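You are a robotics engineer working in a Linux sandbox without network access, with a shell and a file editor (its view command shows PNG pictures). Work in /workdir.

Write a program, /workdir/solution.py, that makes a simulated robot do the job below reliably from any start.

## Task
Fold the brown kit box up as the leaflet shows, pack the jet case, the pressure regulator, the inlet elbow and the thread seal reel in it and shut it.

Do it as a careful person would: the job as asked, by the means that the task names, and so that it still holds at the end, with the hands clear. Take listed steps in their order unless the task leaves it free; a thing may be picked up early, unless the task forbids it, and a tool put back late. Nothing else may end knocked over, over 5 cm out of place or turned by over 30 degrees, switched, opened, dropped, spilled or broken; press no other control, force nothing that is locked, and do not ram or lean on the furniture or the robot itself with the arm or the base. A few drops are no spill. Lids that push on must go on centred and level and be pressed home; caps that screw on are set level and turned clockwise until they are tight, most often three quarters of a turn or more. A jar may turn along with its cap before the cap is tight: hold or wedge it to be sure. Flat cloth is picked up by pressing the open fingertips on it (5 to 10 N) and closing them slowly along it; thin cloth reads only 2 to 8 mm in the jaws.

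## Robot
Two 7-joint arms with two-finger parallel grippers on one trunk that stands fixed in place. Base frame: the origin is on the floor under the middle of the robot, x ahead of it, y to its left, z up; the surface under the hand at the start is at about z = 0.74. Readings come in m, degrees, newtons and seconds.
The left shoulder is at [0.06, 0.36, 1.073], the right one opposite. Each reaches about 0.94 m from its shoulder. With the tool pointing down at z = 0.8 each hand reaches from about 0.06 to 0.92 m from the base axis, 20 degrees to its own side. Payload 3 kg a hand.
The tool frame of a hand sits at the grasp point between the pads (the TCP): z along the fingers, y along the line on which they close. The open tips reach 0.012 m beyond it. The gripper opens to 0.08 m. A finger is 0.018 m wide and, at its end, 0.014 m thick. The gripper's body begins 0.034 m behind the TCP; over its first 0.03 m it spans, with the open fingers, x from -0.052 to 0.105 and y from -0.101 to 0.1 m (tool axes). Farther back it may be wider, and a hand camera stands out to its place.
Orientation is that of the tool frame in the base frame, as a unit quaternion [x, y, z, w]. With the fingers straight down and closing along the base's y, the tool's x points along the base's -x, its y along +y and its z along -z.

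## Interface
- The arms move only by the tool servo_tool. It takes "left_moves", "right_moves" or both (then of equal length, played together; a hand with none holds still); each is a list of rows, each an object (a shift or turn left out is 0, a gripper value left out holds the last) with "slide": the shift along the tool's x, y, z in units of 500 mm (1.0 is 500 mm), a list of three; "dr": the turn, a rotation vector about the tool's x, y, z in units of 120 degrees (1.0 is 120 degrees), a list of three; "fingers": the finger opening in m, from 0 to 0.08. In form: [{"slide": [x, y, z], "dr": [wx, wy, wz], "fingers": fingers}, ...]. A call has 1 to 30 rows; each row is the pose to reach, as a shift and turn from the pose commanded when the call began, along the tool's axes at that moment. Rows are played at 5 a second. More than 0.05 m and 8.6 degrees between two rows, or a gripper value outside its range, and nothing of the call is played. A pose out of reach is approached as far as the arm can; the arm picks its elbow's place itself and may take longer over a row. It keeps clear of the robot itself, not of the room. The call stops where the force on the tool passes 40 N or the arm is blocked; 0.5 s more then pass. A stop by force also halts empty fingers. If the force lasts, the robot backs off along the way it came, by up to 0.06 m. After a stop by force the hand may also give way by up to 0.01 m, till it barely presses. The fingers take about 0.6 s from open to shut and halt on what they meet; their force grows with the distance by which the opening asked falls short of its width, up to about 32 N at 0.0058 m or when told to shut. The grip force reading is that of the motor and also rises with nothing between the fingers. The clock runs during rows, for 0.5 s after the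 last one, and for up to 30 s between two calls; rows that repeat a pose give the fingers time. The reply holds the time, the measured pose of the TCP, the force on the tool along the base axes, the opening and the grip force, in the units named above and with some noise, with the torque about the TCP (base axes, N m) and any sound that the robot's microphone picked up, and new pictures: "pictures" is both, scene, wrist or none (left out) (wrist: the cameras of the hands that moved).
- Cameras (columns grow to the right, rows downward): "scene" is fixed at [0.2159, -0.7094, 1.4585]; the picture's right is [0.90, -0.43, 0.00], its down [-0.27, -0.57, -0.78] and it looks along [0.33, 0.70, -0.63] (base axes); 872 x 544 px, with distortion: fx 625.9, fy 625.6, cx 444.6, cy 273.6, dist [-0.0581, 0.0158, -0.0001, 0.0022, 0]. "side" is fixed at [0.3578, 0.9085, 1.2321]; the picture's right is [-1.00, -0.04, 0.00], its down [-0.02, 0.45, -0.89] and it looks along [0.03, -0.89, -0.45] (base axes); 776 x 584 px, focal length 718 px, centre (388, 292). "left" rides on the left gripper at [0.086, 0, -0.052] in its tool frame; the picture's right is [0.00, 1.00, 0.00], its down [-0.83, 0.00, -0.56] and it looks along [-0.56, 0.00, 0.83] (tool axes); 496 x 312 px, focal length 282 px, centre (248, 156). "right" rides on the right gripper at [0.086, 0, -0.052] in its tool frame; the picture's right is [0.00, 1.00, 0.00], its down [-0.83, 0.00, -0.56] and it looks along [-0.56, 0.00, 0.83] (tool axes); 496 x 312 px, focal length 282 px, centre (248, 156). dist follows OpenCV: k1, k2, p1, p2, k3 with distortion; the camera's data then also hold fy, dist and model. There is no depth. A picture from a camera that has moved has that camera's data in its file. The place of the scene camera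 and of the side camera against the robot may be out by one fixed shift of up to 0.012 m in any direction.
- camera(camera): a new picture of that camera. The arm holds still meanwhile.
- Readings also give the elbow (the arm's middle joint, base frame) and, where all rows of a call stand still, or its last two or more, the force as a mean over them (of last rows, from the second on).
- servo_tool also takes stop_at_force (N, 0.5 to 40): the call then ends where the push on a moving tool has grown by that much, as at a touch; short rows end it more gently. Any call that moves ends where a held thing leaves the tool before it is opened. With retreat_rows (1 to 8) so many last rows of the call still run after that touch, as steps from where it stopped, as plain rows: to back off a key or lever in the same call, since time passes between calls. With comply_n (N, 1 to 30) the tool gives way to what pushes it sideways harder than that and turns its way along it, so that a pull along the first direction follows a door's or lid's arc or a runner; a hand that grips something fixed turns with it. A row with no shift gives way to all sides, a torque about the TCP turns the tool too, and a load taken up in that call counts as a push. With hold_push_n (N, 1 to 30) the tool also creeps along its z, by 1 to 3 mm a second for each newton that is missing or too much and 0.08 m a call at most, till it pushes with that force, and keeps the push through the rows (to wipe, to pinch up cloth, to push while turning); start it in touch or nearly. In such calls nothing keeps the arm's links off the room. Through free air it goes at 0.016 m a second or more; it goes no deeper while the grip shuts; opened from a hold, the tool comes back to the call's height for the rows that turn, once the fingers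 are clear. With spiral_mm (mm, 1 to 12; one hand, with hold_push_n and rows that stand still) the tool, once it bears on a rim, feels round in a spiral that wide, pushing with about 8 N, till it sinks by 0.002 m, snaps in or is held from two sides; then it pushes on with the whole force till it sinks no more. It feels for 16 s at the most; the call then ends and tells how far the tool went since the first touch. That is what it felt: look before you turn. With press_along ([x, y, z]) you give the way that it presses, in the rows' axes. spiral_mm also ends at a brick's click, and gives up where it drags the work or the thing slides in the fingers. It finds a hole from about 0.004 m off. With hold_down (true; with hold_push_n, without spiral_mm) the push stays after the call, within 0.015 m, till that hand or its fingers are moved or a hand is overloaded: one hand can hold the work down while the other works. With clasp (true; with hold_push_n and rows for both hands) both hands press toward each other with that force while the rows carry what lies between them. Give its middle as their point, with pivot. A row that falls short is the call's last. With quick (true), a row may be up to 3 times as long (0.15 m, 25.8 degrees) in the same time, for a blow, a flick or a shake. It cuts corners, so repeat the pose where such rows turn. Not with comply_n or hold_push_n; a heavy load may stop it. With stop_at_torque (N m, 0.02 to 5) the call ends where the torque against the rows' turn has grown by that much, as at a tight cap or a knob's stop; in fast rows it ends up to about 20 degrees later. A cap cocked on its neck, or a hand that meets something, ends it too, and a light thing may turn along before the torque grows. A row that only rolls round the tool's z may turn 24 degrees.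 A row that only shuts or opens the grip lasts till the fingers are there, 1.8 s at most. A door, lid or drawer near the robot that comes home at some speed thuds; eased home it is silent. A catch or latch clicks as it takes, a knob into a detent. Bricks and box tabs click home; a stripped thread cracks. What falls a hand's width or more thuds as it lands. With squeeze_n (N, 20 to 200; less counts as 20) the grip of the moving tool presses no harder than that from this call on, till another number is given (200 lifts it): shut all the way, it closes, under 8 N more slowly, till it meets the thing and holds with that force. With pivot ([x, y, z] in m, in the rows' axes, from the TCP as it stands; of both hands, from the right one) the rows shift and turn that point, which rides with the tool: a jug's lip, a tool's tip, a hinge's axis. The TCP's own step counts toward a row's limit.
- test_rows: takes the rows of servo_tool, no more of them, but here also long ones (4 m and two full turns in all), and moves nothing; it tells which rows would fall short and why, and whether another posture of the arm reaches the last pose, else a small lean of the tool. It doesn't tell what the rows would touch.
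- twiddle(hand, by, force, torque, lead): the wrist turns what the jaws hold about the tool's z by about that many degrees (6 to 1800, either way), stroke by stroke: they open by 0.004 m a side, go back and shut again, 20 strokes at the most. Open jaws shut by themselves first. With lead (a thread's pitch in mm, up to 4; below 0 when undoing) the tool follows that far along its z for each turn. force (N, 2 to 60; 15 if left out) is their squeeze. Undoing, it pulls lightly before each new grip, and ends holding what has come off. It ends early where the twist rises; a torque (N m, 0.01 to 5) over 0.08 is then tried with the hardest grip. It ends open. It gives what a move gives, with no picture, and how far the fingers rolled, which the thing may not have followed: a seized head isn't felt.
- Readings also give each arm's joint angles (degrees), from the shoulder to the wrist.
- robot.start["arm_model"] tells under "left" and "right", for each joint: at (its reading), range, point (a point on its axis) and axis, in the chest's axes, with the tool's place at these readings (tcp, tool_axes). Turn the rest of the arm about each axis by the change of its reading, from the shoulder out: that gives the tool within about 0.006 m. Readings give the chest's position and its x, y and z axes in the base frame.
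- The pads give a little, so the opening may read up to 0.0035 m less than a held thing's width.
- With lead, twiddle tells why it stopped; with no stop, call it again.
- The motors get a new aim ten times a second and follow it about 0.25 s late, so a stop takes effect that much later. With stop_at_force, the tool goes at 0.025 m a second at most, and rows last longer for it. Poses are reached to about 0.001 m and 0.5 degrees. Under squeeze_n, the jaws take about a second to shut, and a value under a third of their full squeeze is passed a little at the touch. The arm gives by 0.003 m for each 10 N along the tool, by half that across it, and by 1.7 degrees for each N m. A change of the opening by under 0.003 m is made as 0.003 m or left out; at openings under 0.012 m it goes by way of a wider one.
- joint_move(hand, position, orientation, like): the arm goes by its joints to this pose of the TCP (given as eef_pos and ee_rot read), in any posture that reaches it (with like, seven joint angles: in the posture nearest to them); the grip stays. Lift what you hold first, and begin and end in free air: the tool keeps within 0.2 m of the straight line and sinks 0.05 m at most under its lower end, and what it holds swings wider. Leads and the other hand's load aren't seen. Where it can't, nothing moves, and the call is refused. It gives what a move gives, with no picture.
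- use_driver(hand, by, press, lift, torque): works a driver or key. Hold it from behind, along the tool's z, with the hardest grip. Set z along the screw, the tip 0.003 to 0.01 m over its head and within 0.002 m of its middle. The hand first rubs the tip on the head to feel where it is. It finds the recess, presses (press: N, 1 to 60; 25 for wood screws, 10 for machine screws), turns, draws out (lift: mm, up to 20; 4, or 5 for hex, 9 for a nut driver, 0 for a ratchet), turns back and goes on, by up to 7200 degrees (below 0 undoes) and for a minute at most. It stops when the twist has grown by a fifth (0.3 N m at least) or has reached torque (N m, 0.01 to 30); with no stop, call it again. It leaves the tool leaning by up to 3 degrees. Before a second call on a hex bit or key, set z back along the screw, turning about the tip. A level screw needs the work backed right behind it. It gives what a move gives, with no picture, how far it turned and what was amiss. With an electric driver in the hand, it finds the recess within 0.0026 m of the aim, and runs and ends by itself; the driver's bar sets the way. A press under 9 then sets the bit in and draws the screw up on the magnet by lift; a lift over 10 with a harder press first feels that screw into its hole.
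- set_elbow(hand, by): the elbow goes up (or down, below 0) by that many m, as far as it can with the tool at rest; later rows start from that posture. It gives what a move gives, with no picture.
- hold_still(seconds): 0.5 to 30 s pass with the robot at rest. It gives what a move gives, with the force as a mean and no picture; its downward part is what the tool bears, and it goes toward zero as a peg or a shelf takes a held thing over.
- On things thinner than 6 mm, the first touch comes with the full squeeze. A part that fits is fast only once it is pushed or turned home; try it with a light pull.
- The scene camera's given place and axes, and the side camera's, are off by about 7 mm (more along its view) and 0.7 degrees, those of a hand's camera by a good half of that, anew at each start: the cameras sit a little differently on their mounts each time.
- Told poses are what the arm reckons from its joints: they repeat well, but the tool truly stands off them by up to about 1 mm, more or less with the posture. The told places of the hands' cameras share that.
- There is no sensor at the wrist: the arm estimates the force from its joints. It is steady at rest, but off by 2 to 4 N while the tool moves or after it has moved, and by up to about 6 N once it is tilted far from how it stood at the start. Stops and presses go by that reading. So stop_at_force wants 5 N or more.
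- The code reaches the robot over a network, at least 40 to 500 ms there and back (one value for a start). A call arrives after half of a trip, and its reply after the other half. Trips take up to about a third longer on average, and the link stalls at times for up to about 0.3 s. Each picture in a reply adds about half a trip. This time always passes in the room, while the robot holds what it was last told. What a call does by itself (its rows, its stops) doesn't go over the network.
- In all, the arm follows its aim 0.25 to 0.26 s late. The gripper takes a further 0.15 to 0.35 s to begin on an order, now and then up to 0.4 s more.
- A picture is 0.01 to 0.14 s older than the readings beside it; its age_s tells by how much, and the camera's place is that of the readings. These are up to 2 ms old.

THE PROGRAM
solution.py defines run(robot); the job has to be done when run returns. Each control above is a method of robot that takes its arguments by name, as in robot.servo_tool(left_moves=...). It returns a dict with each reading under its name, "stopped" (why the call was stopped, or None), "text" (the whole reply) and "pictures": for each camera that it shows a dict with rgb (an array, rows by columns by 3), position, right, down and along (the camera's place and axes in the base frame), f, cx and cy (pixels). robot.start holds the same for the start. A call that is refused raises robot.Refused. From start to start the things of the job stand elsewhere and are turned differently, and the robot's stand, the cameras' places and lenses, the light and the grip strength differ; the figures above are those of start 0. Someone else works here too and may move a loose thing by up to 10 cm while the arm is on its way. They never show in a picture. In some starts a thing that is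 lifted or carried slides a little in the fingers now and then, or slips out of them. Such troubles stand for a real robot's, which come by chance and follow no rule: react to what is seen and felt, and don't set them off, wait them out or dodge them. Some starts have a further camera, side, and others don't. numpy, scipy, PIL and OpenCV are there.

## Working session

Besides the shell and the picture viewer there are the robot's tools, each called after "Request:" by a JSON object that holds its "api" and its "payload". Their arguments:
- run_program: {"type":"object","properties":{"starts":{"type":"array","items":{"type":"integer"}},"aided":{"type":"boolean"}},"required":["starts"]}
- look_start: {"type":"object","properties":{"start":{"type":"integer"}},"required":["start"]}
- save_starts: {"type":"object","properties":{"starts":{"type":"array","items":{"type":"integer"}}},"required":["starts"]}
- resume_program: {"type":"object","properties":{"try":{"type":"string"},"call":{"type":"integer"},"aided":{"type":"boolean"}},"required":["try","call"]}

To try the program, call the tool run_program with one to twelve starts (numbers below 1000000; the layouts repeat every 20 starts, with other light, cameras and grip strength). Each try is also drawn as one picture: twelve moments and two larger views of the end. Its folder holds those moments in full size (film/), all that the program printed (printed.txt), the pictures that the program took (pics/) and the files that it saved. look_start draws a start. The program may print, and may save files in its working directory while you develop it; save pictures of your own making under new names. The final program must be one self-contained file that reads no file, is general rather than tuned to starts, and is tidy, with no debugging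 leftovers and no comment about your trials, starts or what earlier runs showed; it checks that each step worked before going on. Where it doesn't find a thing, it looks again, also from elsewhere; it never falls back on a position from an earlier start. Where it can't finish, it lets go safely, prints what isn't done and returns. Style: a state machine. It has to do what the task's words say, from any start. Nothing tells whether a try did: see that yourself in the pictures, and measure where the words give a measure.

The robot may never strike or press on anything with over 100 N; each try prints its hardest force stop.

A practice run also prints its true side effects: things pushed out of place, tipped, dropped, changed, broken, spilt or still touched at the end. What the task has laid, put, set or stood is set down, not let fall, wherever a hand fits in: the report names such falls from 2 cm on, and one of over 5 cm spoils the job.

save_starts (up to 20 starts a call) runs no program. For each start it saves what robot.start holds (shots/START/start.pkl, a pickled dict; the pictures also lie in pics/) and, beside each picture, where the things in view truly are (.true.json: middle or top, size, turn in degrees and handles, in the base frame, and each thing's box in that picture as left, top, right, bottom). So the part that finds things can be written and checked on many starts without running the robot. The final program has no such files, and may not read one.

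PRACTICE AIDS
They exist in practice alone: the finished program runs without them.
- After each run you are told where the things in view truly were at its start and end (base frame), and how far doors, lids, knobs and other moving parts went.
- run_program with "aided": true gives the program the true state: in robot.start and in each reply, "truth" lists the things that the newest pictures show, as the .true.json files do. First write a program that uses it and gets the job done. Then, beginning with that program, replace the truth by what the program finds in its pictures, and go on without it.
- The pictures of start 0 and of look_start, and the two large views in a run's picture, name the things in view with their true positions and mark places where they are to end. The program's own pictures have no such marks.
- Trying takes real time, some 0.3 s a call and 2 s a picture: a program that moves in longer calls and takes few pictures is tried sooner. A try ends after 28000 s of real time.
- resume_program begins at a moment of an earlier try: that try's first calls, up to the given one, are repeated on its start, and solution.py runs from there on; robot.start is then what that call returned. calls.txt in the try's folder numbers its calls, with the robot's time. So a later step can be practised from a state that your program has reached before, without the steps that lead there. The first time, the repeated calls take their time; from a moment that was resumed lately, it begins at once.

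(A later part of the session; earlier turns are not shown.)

```bash
cd /workdir && sed -n 330,640p p6_job.py
```

```text
        return 'calibrate'

    def calibrate(self):
        """Measure how the cameras sit on the hands, from views of the flat blank with the wrists turned."""
        views = []
        for yaw, x, height in ((-90, 0, 0.2), (-90, 0, 0.08), (0, -0.08, 0.2), (60, -0.04, 0.13)):
            self.travel({hand: Pose(self.box.world((x, y, height + TIP)), rot(Z, yaw * SIDE[hand]) @ DOWN, OPEN)
                         for hand, y in ((self.front, -0.14), (self.back, 0.26))})
            views += [self.look(hand) for hand in HANDS]
        box, _, agreeing = fit_box(views, self.box, POSE, (0.02, 0.012, 0.006, 0.003, 0.002), HANDS)
        if agreeing < 200 or max(share_of_table([view], box) for view in views) > 0.06:
            self.mounts.update({hand: np.zeros(6) for hand in HANDS})
            raise Trouble('the blank has moved')
        self.box = box
        return 'clear'

    def clear(self):
        """Set aside the parts that lie where the box is to be folded."""
        zone = self.work_zone()
        in_the_way = [name for name, (place, _) in self.parts.items() if ROOM.read(zone, place) < 0.042]
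        if not in_the_way:
            return 'near_side'
        name = max(in_the_way, key=lambda key: abs(self.parts[key][0][1]))
        hand = 'left' if self.free_spot(name, zone)[1] > 0 else 'right'
        self.rest(*[other for other in HANDS if other != hand])
        self.pick(hand, name)
        spot, grip = self.free_spot(name, zone), self.arms.aim[hand]
        place, turn = self.parts[name]
        swing = DOWN @ grip.axes.T
        goal = Pose(vec(*spot, grip.place[2]) + swing @ vec(*(grip.place[:2] - place), 0), DOWN)
        self.carry(hand, name, grip.shifted(Z * 0.032, 0.016), goal.shifted(Z * 0.032, 0.03))
        self.set_down(hand, name, goal)
        self.parts[name] = (spot, turn + np.degrees(np.arctan2(swing[1, 0], swing[0, 0])))
        return 'clear'

    def near_side(self):
        self.fold_side(-1)
        return 'shift'

    def shift(self):
        """Slide the blank by its upright side to where both hands can work all round it."""
        self.inspect()
        goal = self.site.work_place(self.box.flip)
        if all(abs(self.box.state[key] - goal.state[key]) < 1.5 * POSE[key] for key in POSE):
            return 'far_side'
        hand, handle = self.back, (-SIDE_X - 0.001, 0.025, 0.025)
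        self.rest(self.front)
        self.travel({hand: self.at(handle, upright(Y), opening=0.05, step=0.02)})
        self.pinch_card(hand)
        self.box = self.box.but({key: goal.state[key] for key in POSE})
        self.arms.move(hand, self.at(handle, upright(Y), step=0.01))
        self.arms.grip(hand, 0.04)
        return 'shift'

    def far_side(self):
        self.fold_side(1)
        return 'ears'

    def ears(self):
        names = [('ear', s, e) for e in (-1, 1) for s in (1, -1)]
        self.inspect({name: (-45, 95) for name in names})
        left = [name for name in names if self.box.state[name] < 60]
        if left:
            self.hold_down(self.back, (0, 0.265, CARD), FROM_BACK)
            for _, s, e in left:
                self.fold_ear(s, e)
            return 'ears'
        return 'front_wall'

    def front_wall(self):
        """Raise the front wall, roll it over the ears and push its tabs into the base."""
        hand, length = self.front, -FRONT_EDGE - BASE_Y
        viewpoint = (0, -0.2, 0.14)
        self.inspect({'front': (0, 95)})
        self.hold_down(self.back, (0, 0.122, CARD), FROM_BACK)
        self.check(hand, viewpoint, {})
        finger = self.finger(vec(0, -BASE_Y, 0), -Y, -X)
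        self.raise_edge(hand, 'front', finger, length, viewpoint)
        self.stand_up(hand, 'front', finger, length, 88)
        self.arms.move(hand, finger(0.05, 0.08, 0.02), finger(0.11, 0.08, 0.03))
        self.check(hand, viewpoint, {'front': (20, 90)})

        def astride(y, z, tilt, gap, opening=None, step=0.008):
            return self.at((0, y, z), rot(X, tilt) @ DOWN, (0, -gap / 2, TIP), gap if opening is None else opening, step)

        self.travel({hand: astride(-0.22, 0.03, 35, 0.04, step=0.03)})
        self.arms.move(hand, *[astride(*p) for p in (
            (-0.15, 0.03, 35, 0.04), (-0.125, 0.035, 35, 0.04), (-0.10, 0.035, 35, 0.04), (-0.081, 0.032, 35, 0.04),
            (-0.081, 0.03, 15, 0.04), (-0.081, 0.024, 0, 0.034), (-0.081, 0.018, 0, 0.024), (-0.081, 0.014, 0, 0.024))])
        self.box = self.box.but({'front': 89.0, 'top': 88.0, 'inner': 91.0})
        self.arms.clicks = 0
        for y, z, tilt, gap in ((-0.080, 0.014, 0, 0.012), (-0.081, 0.015, -5, 0.008), (-0.083, 0.016, -10, 0.008),
                                (-0.083, 0.011, -10, 0.008)):
            self.arms.move(hand, astride(y, z, tilt, gap, 0.0))
            self.arms.wait(0.5)
        self.arms.grip(hand, 0.03)
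        self.arms.rise(hand, 0.06)
        self.arms.move(hand, *[self.at((0, -0.075, z), DOWN, opening=0.0, step=step)
                               for z, step in ((0.07, FAST), (0.07, FAST), (0.057, 0.004), (0.044, 0.001), (0.06, 0.008))])
        self.check(hand, viewpoint, {'front': (40, 95)})
        if self.arms.clicks < 2 or self.box.state['front'] < 82:
            raise Trouble('the tabs are not home')
        return 'back_wall'

    def back_wall(self):
        """Raise the back wall, with the flap as a handle, and let it down again."""
        hand, x = self.back, 0.05
        viewpoint = (0, 0.33, 0.13)
        self.inspect({'flap': (0, 70)})
        self.hold_down(self.front, (-0.01, 0.155, CARD), FROM_FRONT, press=0.009)
        self.check(hand, viewpoint, {})
        finger = self.finger(vec(x, FLAP_Y, 0), Y, -X, 0.06)
        self.raise_edge(hand, 'flap', finger, FLAP, viewpoint)
        self.stand_up(hand, 'flap', finger, FLAP)
        self.arms.move(hand, finger(0.001, 0.02), self.on_flap(0, 0, x, 0.03))
        self.pinch_card(hand)
        self.travel({self.front: self.at((0, -0.12, 0.12), ON_WALL)})
        self.hold_tray()
        self.arms.move(hand, *[self.on_flap(slope, 5 if slope < 45 else 10, x, stretch=0.002)
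                               for slope in (10, 20, 30, 40, 50, 60, 70, 80, 88)])
        self.arms.wait(1.0)
        self.arms.move(hand, *[self.on_flap(slope, tilt, x, stretch=0.001)
                               for slope, tilt in ((75, 5), (60, -5), (45, -15), (32, -25))])
        self.arms.grip(hand, 0.05)
        self.arms.move(hand, self.on_flap(32, -25, x, out=0.09))
        self.box = self.box.but({'back': 30.0, 'flap': 30.0})
        self.check_strip()
        if self.box.state['back'] < 18:
            raise Trouble('the back wall is not creased')
        return 'wings'

    def check_strip(self):
        self.check(self.back, (0, 0.31, 0.24), {'back': (0, 60), 'lid': (-10, 40), 'flap': (0, 90)})

    def wings(self):
        hand = self.front
        if hand not in self.holding:
            self.inspect({'base': (0, 40), 'back': (0, 50)})
        if self.box.state['back'] > 4:
            self.hold_tray()
        flat = {'back': 0.0, 'lid': 0.0}
        way = [self.box.but({key: self.box.state[key] * share for key in flat}).spot('flap', 0, 0.308)
               for share in np.linspace(1, 0, 6)]
        self.hold_down(self.back, (0, 0.308, CARD), FROM_BACK, [p + Z * 0.006 for p in way], 0.009)
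        self.box = self.box.but({**flat, 'flap': 0.0})
        if hand in self.holding:
            self.arms.move(hand, *[self.at(p, ON_WALL, (HALF, 0, TIP), step=0.012) for p in self.wall_top_way(0, 34)])
            self.box = self.box.but({'base': 25.0})
        self.check(hand, (0, -0.08, 0.24), {'base': (0, 40)})
        for s in (1, -1):
            name, viewpoint = ('wing', s), (0.04 * s, 0.09, 0.16)
            finger = self.finger(vec(s * WING_X, 0.208, 0), s * X, -Y)
            self.check(hand, viewpoint, {name: (0, 100)})
            if self.box.state[name] < 85:
                self.raise_edge(hand, name, finger, WING, viewpoint)
                self.stand_up(hand, name, finger, WING)
                self.fold_over(hand, finger, WING, 0.005)
                self.box = self.box.but({name: 96.0})
                self.check(hand, viewpoint, {name: (30, 110)})
            if self.box.state[name] < 85:
                raise Trouble('a wing does not stay in')
        return 'flap'

    def flap(self):
        """Crease the flap only so far that it will still press on the front wall from inside."""
        hand = self.back
        if hand not in self.holding:
            self.inspect({'base': (0, 40), 'back': (0, 50)})
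        self.hold_tray()
        if hand in self.holding:
            self.arms.move(hand, *[self.at(on_lid(slope, slope, LID + 0.032, 0.012), FROM_BACK, (-HALF, 0, TIP), step=0.015)
                                   for slope in (0, 10, 20, 30, 38)])
            self.box = self.box.but({'back': 26.0, 'flap': 25.0})
        self.check_strip()
        slope = self.box.state['back'] + 0.75 * self.box.state['lid']
        tilt = self.box.state['back'] + self.box.state['lid'] + self.box.state['flap'] - 90
        self.travel({hand: self.on_flap(slope, tilt, 0, 0.06, out=0.08)})
        self.arms.move(hand, self.on_flap(slope, tilt, 0))
        self.pinch_card(hand)
        self.arms.move(hand, *[self.on_flap(30, angle, 0, stretch=0.001) for angle in np.linspace(tilt + 10, 45, 8)])
        self.arms.wait(1.0)
        self.arms.move(hand, *[self.on_flap(30, angle, 0) for angle in (30, 15, 0)])
        self.arms.grip(hand, 0.05)
        self.arms.move(hand, self.on_flap(30, 0, 0, out=0.09))
        self.box = self.box.but({'flap': 55.0})
        self.check_strip()
        if self.box.state['flap'] < 42:
            raise Trouble('the flap does not stay in')
        return 'pack'

    def pack(self):
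        left = [name for name in PARTS if name not in self.packed]
        if not left:
            return 'shut'
        name, kind = left[0], PARTS[left[0]]
        self.inspect()
        hand = 'left' if self.parts[name][0][1] > self.box.state['y'] else 'right'
        self.rest(*[other for other in HANDS if other != hand])
        self.pick(hand, name)
        grip, place = self.arms.aim[hand], self.parts[name][0]
        goal = self.at((*kind.slot, CARD + PART_TIP), upright(self.own_end(hand)) if kind.across else DOWN)
        goal = goal.shifted(goal.axes @ grip.axes.T @ vec(*(grip.place[:2] - place), 0))
        over = 0.075 if hand == self.front else self.box.height() + 0.02
        gate = Pose(self.box.world((0, 0.38 if hand == self.back else -0.16, PART_TIP + TIP)), goal.axes)
        self.carry(hand, name, grip.shifted(Z * 0.032, 0.016), gate.shifted(Z * 0.032, 0.03),
                   gate.shifted(Z * over, 0.03), gate.shifted(Z * over), goal.shifted(Z * over, 0.03), goal.shifted(Z * over))
        self.set_down(hand, name, goal)
        self.parts[name] = (self.box.world((*kind.slot, 0))[:2], 0)
        self.packed.append(name)
        return 'pack'

    def shut(self):
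        """The back hand swings the lid over; the front hand steadies the tray and tucks the flap in."""
        front, back = self.front, self.back

        def behind(slope, wall, along, lean, step=0.015):
            return self.at(on_lid(slope, wall, along, -0.001), rot(X, -lean) @ upright(Y), (-HALF, 0, TIP), 0.07, step)

        def tuck(y, z, lean=15, step=0.01):
            return self.at((0, y, z), rot(X, lean) @ upright(-Y), (-HALF, 0, TIP), OPEN, step)

        self.inspect({'back': (0, 60)})
        self.hold_tray()
        self.travel({back: behind(19, 19, 0.22, 45, 0.03)})
        self.arms.move(back, behind(19, 19, 0.14, 45, 0.02), *[behind(slope, slope, along, 45) for slope, along in (
            (35, 0.135), (50, 0.13), (65, 0.125), (80, 0.115), (88, 0.09), (92, 0.075))],
            *[behind(slope, 90, 0.07, lean) for slope, lean in ((102, 45), (110, 45), (120, 45), (134, 40))])
        self.arms.rise(front, 0.014)
        self.holding.clear()
        self.arms.move(front, tuck(-0.125, 0.08, 30, 0.03), tuck(-0.125, 0.08))
        self.arms.move(back, *[behind(slope, 90, 0.07, lean, 0.006) for slope, lean in ((140, 40), (150, 38), (157, 38))])
        self.arms.move(front, *[tuck(*p) for p in ((-0.10, 0.075), (-0.091, 0.073), (-0.087, 0.068), (-0.082, 0.064),
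                                                   (-0.076, 0.0615), (-0.069, 0.061), (-0.063, 0.061))])
        self.arms.play({back: [behind(slope, 90, 0.07, 38, 0.003) for slope in (163, 167)],
                        front: [tuck(-0.065, 0.061), tuck(-0.069, 0.061)]})
        self.arms.move(front, tuck(-0.1, 0.075), tuck(-0.2, 0.12, step=FAST))
        self.arms.move(back, behind(172, 90, 0.07, 25, 0.004), behind(178, 90, 0.07, 15, 0.004))
        self.arms.move(back, self.arms.aim[back].shifted(Z * 0.02, 0.004))
        self.box = self.box.but({'back': 89.0, 'lid': 90.0, 'flap': 88.0, ('wing', 1): 92.0, ('wing', -1): 92.0})
        return 'verify'

    def verify(self):
        self.inspect({'lid': (40, 100)})
        if self.box.state['back'] + self.box.state['lid'] < 172:
            raise Trouble('the lid does not stay shut')
        self.rest(*HANDS)
        return None

    def let_go(self):
        """Open whatever the fingers hold and draw both hands up and away."""
        for hand in HANDS:
            self.arms.grip(hand, min(OPEN, self.arms.width(hand) + 0.015))
        self.rest(*HANDS)

    def relocate(self):
        """Find the box again, wherever it has got to."""
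        views = self.overview()
        yaw = self.box.state['yaw']
        self.box = search_box(views, [self.box.but({'yaw': yaw + turn}) for turn in range(-45, 46, 3)])
        self.track(views)

    def run(self, state='survey'):
        setbacks = dict.fromkeys(STEPS, 0)
        troubled = False
        while state:
            try:
                if troubled:
                    self.let_go()
                    if self.box:
                        self.relocate()
                    troubled = False
                state = getattr(self, state)()
            except (Trouble, self.arms.robot.Refused) as trouble:
                print(f'{STEPS[state]}: {trouble}')
                setbacks[state] += 1
                troubled = True
                if setbacks[state] > 4:
                    return self.give_up(state)
        print('The box is folded, packed and shut.')

    def give_up(self, state):
        try:
            self.let_go()
        except (Trouble, self.arms.robot.Refused) as trouble:
            print(f'letting go: {trouble}')
        print('Not done:', ', '.join(list(STEPS.values())[list(STEPS).index(state):]))


STEPS = {'survey': 'finding the things', 'calibrate': 'measuring the blank', 'clear': 'making room',
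         'near_side': 'the near side', 'shift': 'placing the blank', 'far_side': 'the far side', 'ears': 'the ears',
         'front_wall': 'the front wall', 'back_wall': 'the back wall', 'wings': 'the wings', 'flap': 'the flap',
         'pack': 'packing', 'shut': 'shutting the lid', 'verify': 'checking the lid'}


def run(robot):
    Job(robot).run()
```

```bash
cd /workdir && cat p3_vision.py && cat dev.py build.py
```

```text
# ---------------------------------------------------------------- pictures

CAMERA_PLACE = vec(0.086, 0, -0.052)                            # a hand camera in its tool frame
CAMERA_AXES = np.array([(0, 1, 0), (-0.83, 0, -0.56), (-0.56, 0, 0.83)]).T
MOUNT_ERROR = [0.003, 0.003, 0.006, 0.006, 0.006, 0.006]       # m and rad, in the camera's axes


class View:
    """One picture of a hand camera.  mounts holds the measured error of each camera's mount."""

    def __init__(self, picture, hand, mounts, opening):
        self.hand, self.mounts = hand, mounts
        self.told_place = np.array(picture['position'], float)
        self.told_axes = np.column_stack([picture[k] for k in ('right', 'down', 'along')])
        self.focal = vec(picture['f'], picture.get('fy', picture['f']))
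        self.middle = vec(picture['cx'], picture['cy']) - 0.5
        self.dist = picture.get('dist')
        self.rgb = cv2.GaussianBlur(np.asarray(picture['rgb'], np.float32), (0, 0), 0.6)
        self.shape = self.rgb.shape[:2]
        red, green, blue = np.moveaxis(self.rgb + 1, 2, 0)
        self.warmth = np.log(red / green)
        self.yellow = np.log(green / blue)
        self.table = (self.warmth < -0.33) & (self.yellow > -0.03)
        self.card = (self.warmth > 0.04) & (self.warmth < 0.62) & (self.yellow > 0.1) & (self.yellow < 0.8)
        self.contrast = red - 0.8 * green
        self.clear = self.past_fingers(opening)

    def past_fingers(self, opening):
        """Mask of the pixels that the hand's own fingers leave free."""
        mask = np.ones(self.shape, np.uint8)
        for s in (1, -1):
            corners = np.array([(x, s * (opening / 2 + y), z) for z, wide, thick in ((0.016, 0.012, 0.018), (-0.025, 0.017, 0.035))
                                for x in (-wide, wide) for y in (-0.005, thick)])
            local = (corners - CAMERA_PLACE) @ CAMERA_AXES
            cv2.fillConvexPoly(mask, cv2.convexHull(np.int32(local[:, :2] / local[:, 2:] * self.focal + self.middle)), 0)
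        return mask.astype(bool)

    def camera(self, mount=None):
        mount = self.mounts[self.hand] if mount is None else mount
        return self.told_place + self.told_axes @ mount[:3], self.told_axes @ cv2.Rodrigues(mount[3:])[0]

    def project(self, points, mount=None):
        """Pixels of base-frame points, and how far in front of the camera they are."""
        place, axes = self.camera(mount)
        local = (points - place) @ axes
        flat = local[..., :2] / np.maximum(local[..., 2:], 0.005)
        if self.dist is not None:
            k1, k2, p1, p2, k3 = self.dist
            x, y = np.moveaxis(flat, -1, 0)
            r2 = np.minimum(x * x + y * y, 2.0)
            k = 1 + r2 * (k1 + r2 * (k2 + r2 * k3))
            flat = np.stack([x * k + 2 * p1 * x * y + p2 * (r2 + 2 * x * x),
                             y * k + 2 * p2 * x * y + p1 * (r2 + 2 * y * y)], -1)
        return flat * self.focal + self.middle, local[..., 2]

    def silhouette(self, box):
        """Mask of the pixels that the box would cover."""
        place, axes = self.camera()
        mask = np.zeros(self.shape, np.uint8)
        for slab in box.slabs().values():
            faces = [clip_behind(face, place + 0.02 * axes[:, 2], axes[:, 2]) for face in slab]
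            corners = np.vstack(faces)
            if len(corners) >= 3:
                hull = cv2.convexHull(np.int32(self.project(corners)[0] * 16))
                cv2.fillConvexPoly(mask, hull, 1, shift=4)
        return mask


def clip_behind(polygon, point, normal):
    """The part of a polygon that lies in front of a plane."""
    ahead = (polygon - point) @ normal
    if ahead.min() >= 0:
        return polygon
    kept = []
    for a, b, da, db in zip(polygon, np.roll(polygon, -1, axis=0), ahead, np.roll(ahead, -1)):
        if da >= 0:
            kept.append(a)
        if da * db < 0:
            kept.append(a + (b - a) * da / (da - db))
    return np.array(kept).reshape(-1, 3)


def sample(image, pixels, outside=0.0):
    pixels = np.float32(pixels)
    return cv2.remap(np.float32(image), pixels[..., 0], pixels[..., 1], cv2.INTER_LINEAR, borderValue=outside)


def match_outline(view, box, reach):
    """Pair points of the model's outline with card-to-table edges up to reach metres away.

    Returns, for each panel: flat points, edge pixels, edge normals, metres per pixel."""
    mask = view.silhouette(box)
    matches = {}
    for name, (axes, shift) in box.frames().items():
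        rim = RIMS[name]
        flat = np.stack([np.concatenate([rim, np.full(rim.shape[:2] + (1,), z)], -1) for z in (0, CARD)], 1)
        pixels, depth = view.project(flat @ axes.T + shift)
        along = pixels[:, 0, 1] - pixels[:, 0, 0]
        normal = along[:, ::-1] * (1, -1) / (np.linalg.norm(along, axis=1, keepdims=True) + 1e-9)
        rows = np.tile(np.arange(len(rim)), 2)
        normal = np.vstack([normal, -normal])
        face = np.argmax(np.einsum('nfk,nk->nf', pixels[rows, :, 0], normal), axis=1)
        flat, pixels, depth = flat[rows, face, 0], pixels[rows, face, 0], depth[rows, face, 0]
        probe = sample(mask, pixels[:, None] + normal[:, None] * vec(-3.5, -1.5, 2, 4)[:, None], 0.5)
        keep = (probe[:, :2].min(1) > 0.6) & (probe[:, 2:].max(1) < 0.4) & (depth > 0.04)
        if not keep.any():
            continue
        flat, pixels, normal, scale = flat[keep], pixels[keep], normal[keep], depth[keep] / view.focal[0]
        span = int(reach / scale.min()) + 6
        steps = np.arange(-span, span + 1)
        line = pixels[:, None] + normal[:, None] * steps[:, None]
        contrast, card, table = (sample(image, line) for image in (view.contrast, view.card, view.table))
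        before, after = contrast[:, 4:-5], contrast[:, 5:-4]
        edge = ((before > 0) & (after <= 0) & (np.maximum(card[:, :-9], card[:, 2:-7]) > 0.5)
                & (np.minimum(table[:, 7:-2], table[:, 9:]) > 0.5))
        offset = steps[4:-5] + before / np.maximum(before - after, 1e-6)
        distance = np.where(edge, np.abs(offset), np.inf)
        best = np.argmin(distance, axis=1)
        rows = np.arange(len(best))
        found = distance[rows, best] <= reach / scale + 1
        if found.any():
            seen = pixels + normal * offset[rows, best][:, None]
            matches[name] = (flat[found], seen[found], normal[found], scale[found])
    return matches


def fit_box(views, box, slack, reaches=(0.012, 0.006, 0.003, 0.002), calibrate=()):
    """Adjust the entries of box.state named in slack (name: expected error) to the pictures.

    The mounts of the hands in calibrate are adjusted along with them.  Returns the box, the
    remaining uncertainty of each entry and the number of edge points that agree."""
    names = list(slack)
    mounts = views[0].mounts
    spread = np.concatenate([list(slack.values())] + [MOUNT_ERROR for _ in calibrate])
    prior = np.concatenate([[box.state[n] for n in names]] + [np.zeros(6) for _ in calibrate])
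    values = np.concatenate([prior[:len(names)]] + [mounts[hand] for hand in calibrate])

    def unpack(v):
        own = dict(zip(calibrate, v[len(names):].reshape(-1, 6)))
        return box.but(dict(zip(names, v))), own

    def misfit(v):
        model, own = unpack(v)
        frames = model.frames()
        parts = [np.zeros(0)]
        for view, found in zip(views, matches):
            if found:
                points = np.vstack([m[0] @ frames[n][0].T + frames[n][1] for n, m in found.items()])
                seen, normal, scale = (np.concatenate([m[k] for m in found.values()]) for k in (1, 2, 3))
                gap = np.sum((view.project(points, own.get(view.hand))[0] - seen) * normal, axis=1)
                parts.append(gap * scale / np.hypot(0.0005, 0.6 * scale))
        return np.concatenate(parts)

    for reach in reaches:
        matches = [match_outline(view, unpack(values)[0], reach) for view in views]
        for _ in range(3):
            gaps = misfit(values)
            slopes = np.column_stack([(misfit(values + step) - gaps) / 0.01 for step in np.diag(spread * 0.01)])
            weights = 0.2 / (1 + (gaps / max(1.5, reach / 0.002)) ** 2) ** 2
            normal = slopes.T @ (slopes * weights[:, None]) + np.eye(len(values))
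            pull = slopes.T @ (weights * gaps) + (values - prior) / spread
            values = values - spread * np.linalg.solve(normal, pull)
        mounts.update(unpack(values)[1])
    doubt = spread * np.sqrt(np.diag(np.linalg.inv(normal)))
    return unpack(values)[0], dict(zip(names, doubt)), int(np.sum(np.abs(misfit(values)) < 2))


def scan_crease(views, box, name, low, high):
    """The angle of a crease that explains the pictures best; of equally good ones, that nearest to box's."""
    angles = np.arange(low, high + 1, 3.0)
    costs = np.abs(angles - box.state[name]) * 0.5
    for view in views:
        masks = np.array([view.silhouette(box.but({name: angle})) for angle in angles], bool)
        open_to_doubt = masks.any(0) & ~masks.all(0) & view.clear
        covered = masks[:, open_to_doubt]
        costs += (covered & view.table[open_to_doubt]).sum(1) + (~covered & view.card[open_to_doubt]).sum(1)
    return box.but({name: float(angles[np.argmin(costs)])})


def share_of_table(views, box):
    """The share of the model's silhouette in which the pictures show bare table."""
    masks = [(cv2.erode(view.silhouette(box), np.ones((5, 5))) > 0) & view.clear for view in views]
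    return sum(view.table[mask].sum() for view, mask in zip(views, masks)) / max(1, sum(m.sum() for m in masks))




# ================= development harness
import pickle, base64, zlib, traceback, time
np.set_printoptions(precision=1, suppress=True, linewidth=200)
_LOG = open('log.txt', 'w')
class _Stop(BaseException): pass
class _Proxy:
    def __init__(s, robot, n): s._r = robot; s.n = n; s.start = robot.start; s.Refused = robot.Refused; s.T = {}; s.clock = robot.start['clock']; s.last = robot.start
    def __getattr__(s, name):
        f = getattr(s._r, name)
        def call(**k):
            try: r = f(**k)
            except s.Refused as e:
                s.n += 1; log('REFUSED', name, e); raise
            s.n += 1; s.clock = r.get('clock', s.clock); s.last = r
            if name == 'camera': s.T.update({t['name'].replace('brown kit box ', ''): dict(t, n=s.n) for t in r.get('truth', [])})
            extra = [l for l in r['text'].split('\n') if l and not l.startswith(('left', 'right', 'chest', 'clock', 'stops'))]
            if name in ('servo_tool', 'joint_move'):
                for h in HANDS:
                    if h + '_moves' in k or k.get('hand') == h:
                        p = vec(*r[h + '_eef_pos']); b = _J.box
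                        F = vec(*r[h + '_force'])
                        _LOG.write(f"      #{s.n} t{s.clock:.0f} {name[0]} {h[0]} {(b.local(p) if b else p)*1000} F{F@b.axes() if b else F} w{r[h+'_gripper_width']*1000:.1f} q{[round(a) for a in r[h+'_joint angles']]}\n")
            if extra and name != 'camera': log('  txt', str(extra)[:260])
            return r
        return call
def log(*a):
    _LOG.write(f'#{_P.n} t{_P.clock:.0f} ' + ' '.join(map(str, a)) + '\n'); _LOG.flush()
def _tname(k, flip):
    if isinstance(k, str): return {'front': 'front wall', 'top': 'wall top', 'inner': 'inner wall', 'back': 'back wall', 'lid': 'lid', 'flap': 'lid flap'}.get(k)
    side = 'right' if k[1] * flip > 0 else 'left'
    return side + {'side': ' side', 'wing': ' lid wing'}.get(k[0], (' front ear' if k[-1] < 0 else ' back ear'))
def _short(k): return k if isinstance(k, str) else k[0][0].upper() + ''.join('nf'[v > 0] if i == 0 else 'FB'[v > 0] for i, v in enumerate(k[1:]))
def report(tag, box, since):
    T = {n: t for n, t in _P.T.items() if t['n'] >= since}; B = T.get('brown kit box'); s = box.state
    out = f"{tag} ({s['x']:.3f},{s['y']:.3f},{s['yaw']:.1f})"
    if B: out += f" err({(s['x']-B['centre'][0])*1000:.1f},{(s['y']-B['centre'][1])*1000:.1f},{wrap(s['yaw']-B['yaw'],180):.1f}) tilt{B['tilt']}"
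    for k in PANELS:
        t = T.get(_tname(k, box.flip), {}).get('now')
        if abs(s[k]) > 1.5 or (t is not None and abs(t) > 1.5): out += f" {_short(k)}={s[k]:.0f}" + ('' if t is None else f'/{t:.0f}')
    log(out)
_fit = fit_box
def fit_box(views, box, slack, *a, **k):
    r = _fit(views, box, slack, *a, **k)
    if len(a[0] if a else ())==3 and a[0][0]==0.02: return r
    report(f'  fit n{r[2]} sh{share_of_table(views, r[0]):.3f}', r[0], _P.n - len(views) + 1)
    pickle.dump(dict(views=[v.pic for v in views], before=(box.state, box.flip), after=r[0].state, slack=slack, mounts=_J.mounts, T=_P.T), open(f'fit_{_P.n}.pkl', 'wb')) if KEEP else 0
    return r
_vinit = View.__init__
def _vi(s, picture, hand, mounts, opening): _vinit(s, picture, hand, mounts, opening); s.pic = (picture, hand, opening)
View.__init__ = _vi
_note = Skills.note_parts
def _np(self, views, grid):
    f = _note(self, views, grid)
    log('  parts', *[f"{n.split()[-1]}({p[0]:.3f},{p[1]:.3f},{a:.0f})" + (f"err{(p-_P.T[n]['centre'][:2])*1000}{wrap(a-_P.T[n]['yaw'],PARTS[n].period):.0f}" if n in _P.T else '') for n, (m, p, a) in f.items()])
    return f
Skills.note_parts = _np
def _wrap_state(name):
    f = getattr(Job, name)
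    def g(self):
        d = {k: v for k, v in self.__dict__.items() if k not in ('arms', 'box', 'site')}
        S = dict(d=d, box=self.box and (self.box.state, self.box.flip), site=self.site and self.site.__dict__, aim={h: tuple(p) for h, p in self.arms.aim.items()}, n=_P.n, state=name)
        open(f'state_{_P.n}_{name}.b64', 'wb').write(base64.b64encode(zlib.compress(pickle.dumps(S))))
        log('STATE', name)
        if name in STOP_AT: raise _Stop()
        try: return f(self)
        except Trouble as e:
            log('TROUBLE', name, str(e)[:200], [f'{fr.name}' for fr in traceback.extract_tb(e.__traceback__)][1:5]); _P.troubles = getattr(_P, '_t', None)
            _TR.append(name)
            if len(_TR) > MAX_TROUBLE: raise _Stop()
            raise
    setattr(Job, name, g)
_TR = []
for _n in STEPS: _wrap_state(_n)
_Proxy._t = None
def run(robot):
    global _P, _J
    S = RESUME and pickle.loads(zlib.decompress(base64.b64decode(RESUME)))
    _P = _Proxy(robot, S['n'] if S else 0); _J = job = Job(_P); state = 'survey'
    if S:
        job.__dict__.update(S['d']); state = FROM or S['state']
        if S['box']: job.box = Box(0, 0, 0, S['box'][1]).but(S['box'][0])
        if S['site']: job.site = Site.__new__(Site); job.site.__dict__.update(S['site'])
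        job.arms.aim = {h: Pose(*p) for h, p in S['aim'].items()}
    try: job.run(state)
    except _Stop: print('stopped by harness', _TR)
    except Exception: log(traceback.format_exc()); print(traceback.format_exc()[-600:])
    log('END')
import sys,glob
# build.py [final] [stop=a,b] [resume=RUN:CALL] [from=state] [max=N] [keep=1]
A=dict((a.split('=')+[''])[:2] for a in sys.argv[1:])
src='\n\n'.join(open(f).read().rstrip('\n')+'\n' for f in('p1_base.py','p2_model.py','p3_vision.py','p4_site.py','p5_arms.py','p6_job.py'))
if 'final' not in A:
    R=None
    if 'resume' in A:
        r,n=A['resume'].split(':'); f=glob.glob(f'runs/{r}*/state_{n}_*.b64') or glob.glob(f'runs/{r}*/state_*_{n}.b64'); f=sorted(f,key=lambda x:int(x.split('state_')[1].split('_')[0]))[0]; print(f); R=open(f).read()
    src+=f"\nSTOP_AT={A.get('stop','').split(',')!r}\nMAX_TROUBLE={int(A.get('max',2))}\nKEEP={int(A.get('keep',1))}\nFROM={A.get('from')!r}\nRESUME={R!r}\n"+open('dev.py').read()
    if 'extra' in A: src+=open(A['extra']).read()
open('solution.py','w').write(src); compile(src,'solution.py','exec')
```

```bash
cd /workdir; ls runs | tail -12; ls runs/045_start3
```

```text
043_start0
043_start11
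043_start13
043_start19
044_start0
044_start11
044_start13
044_start19
045_start19
045_start3
045_start7
045_start9
calls.txt
film
film.png
fit_104.pkl
fit_108.pkl
fit_147.pkl
fit_150.pkl
fit_155.pkl
fit_160.pkl
fit_165.pkl
fit_177.pkl
fit_18.pkl
fit_186.pkl
fit_195.pkl
fit_204.pkl
fit_43.pkl
fit_48.pkl
fit_53.pkl
fit_58.pkl
fit_6.pkl
fit_67.pkl
fit_71.pkl
fit_79.pkl
fit_82.pkl
fit_87.pkl
fit_92.pkl
log.txt
pics
printed.txt
solution.py
state_0_survey.b64
state_104_ears.b64
state_143_ears.b64
state_147_front_wall.b64
state_18_clear.b64
state_29_clear.b64
state_40_clear.b64
state_40_near_side.b64
state_67_shift.b64
state_6_calibrate.b64
state_76_shift.b64
state_79_far_side.b64
```

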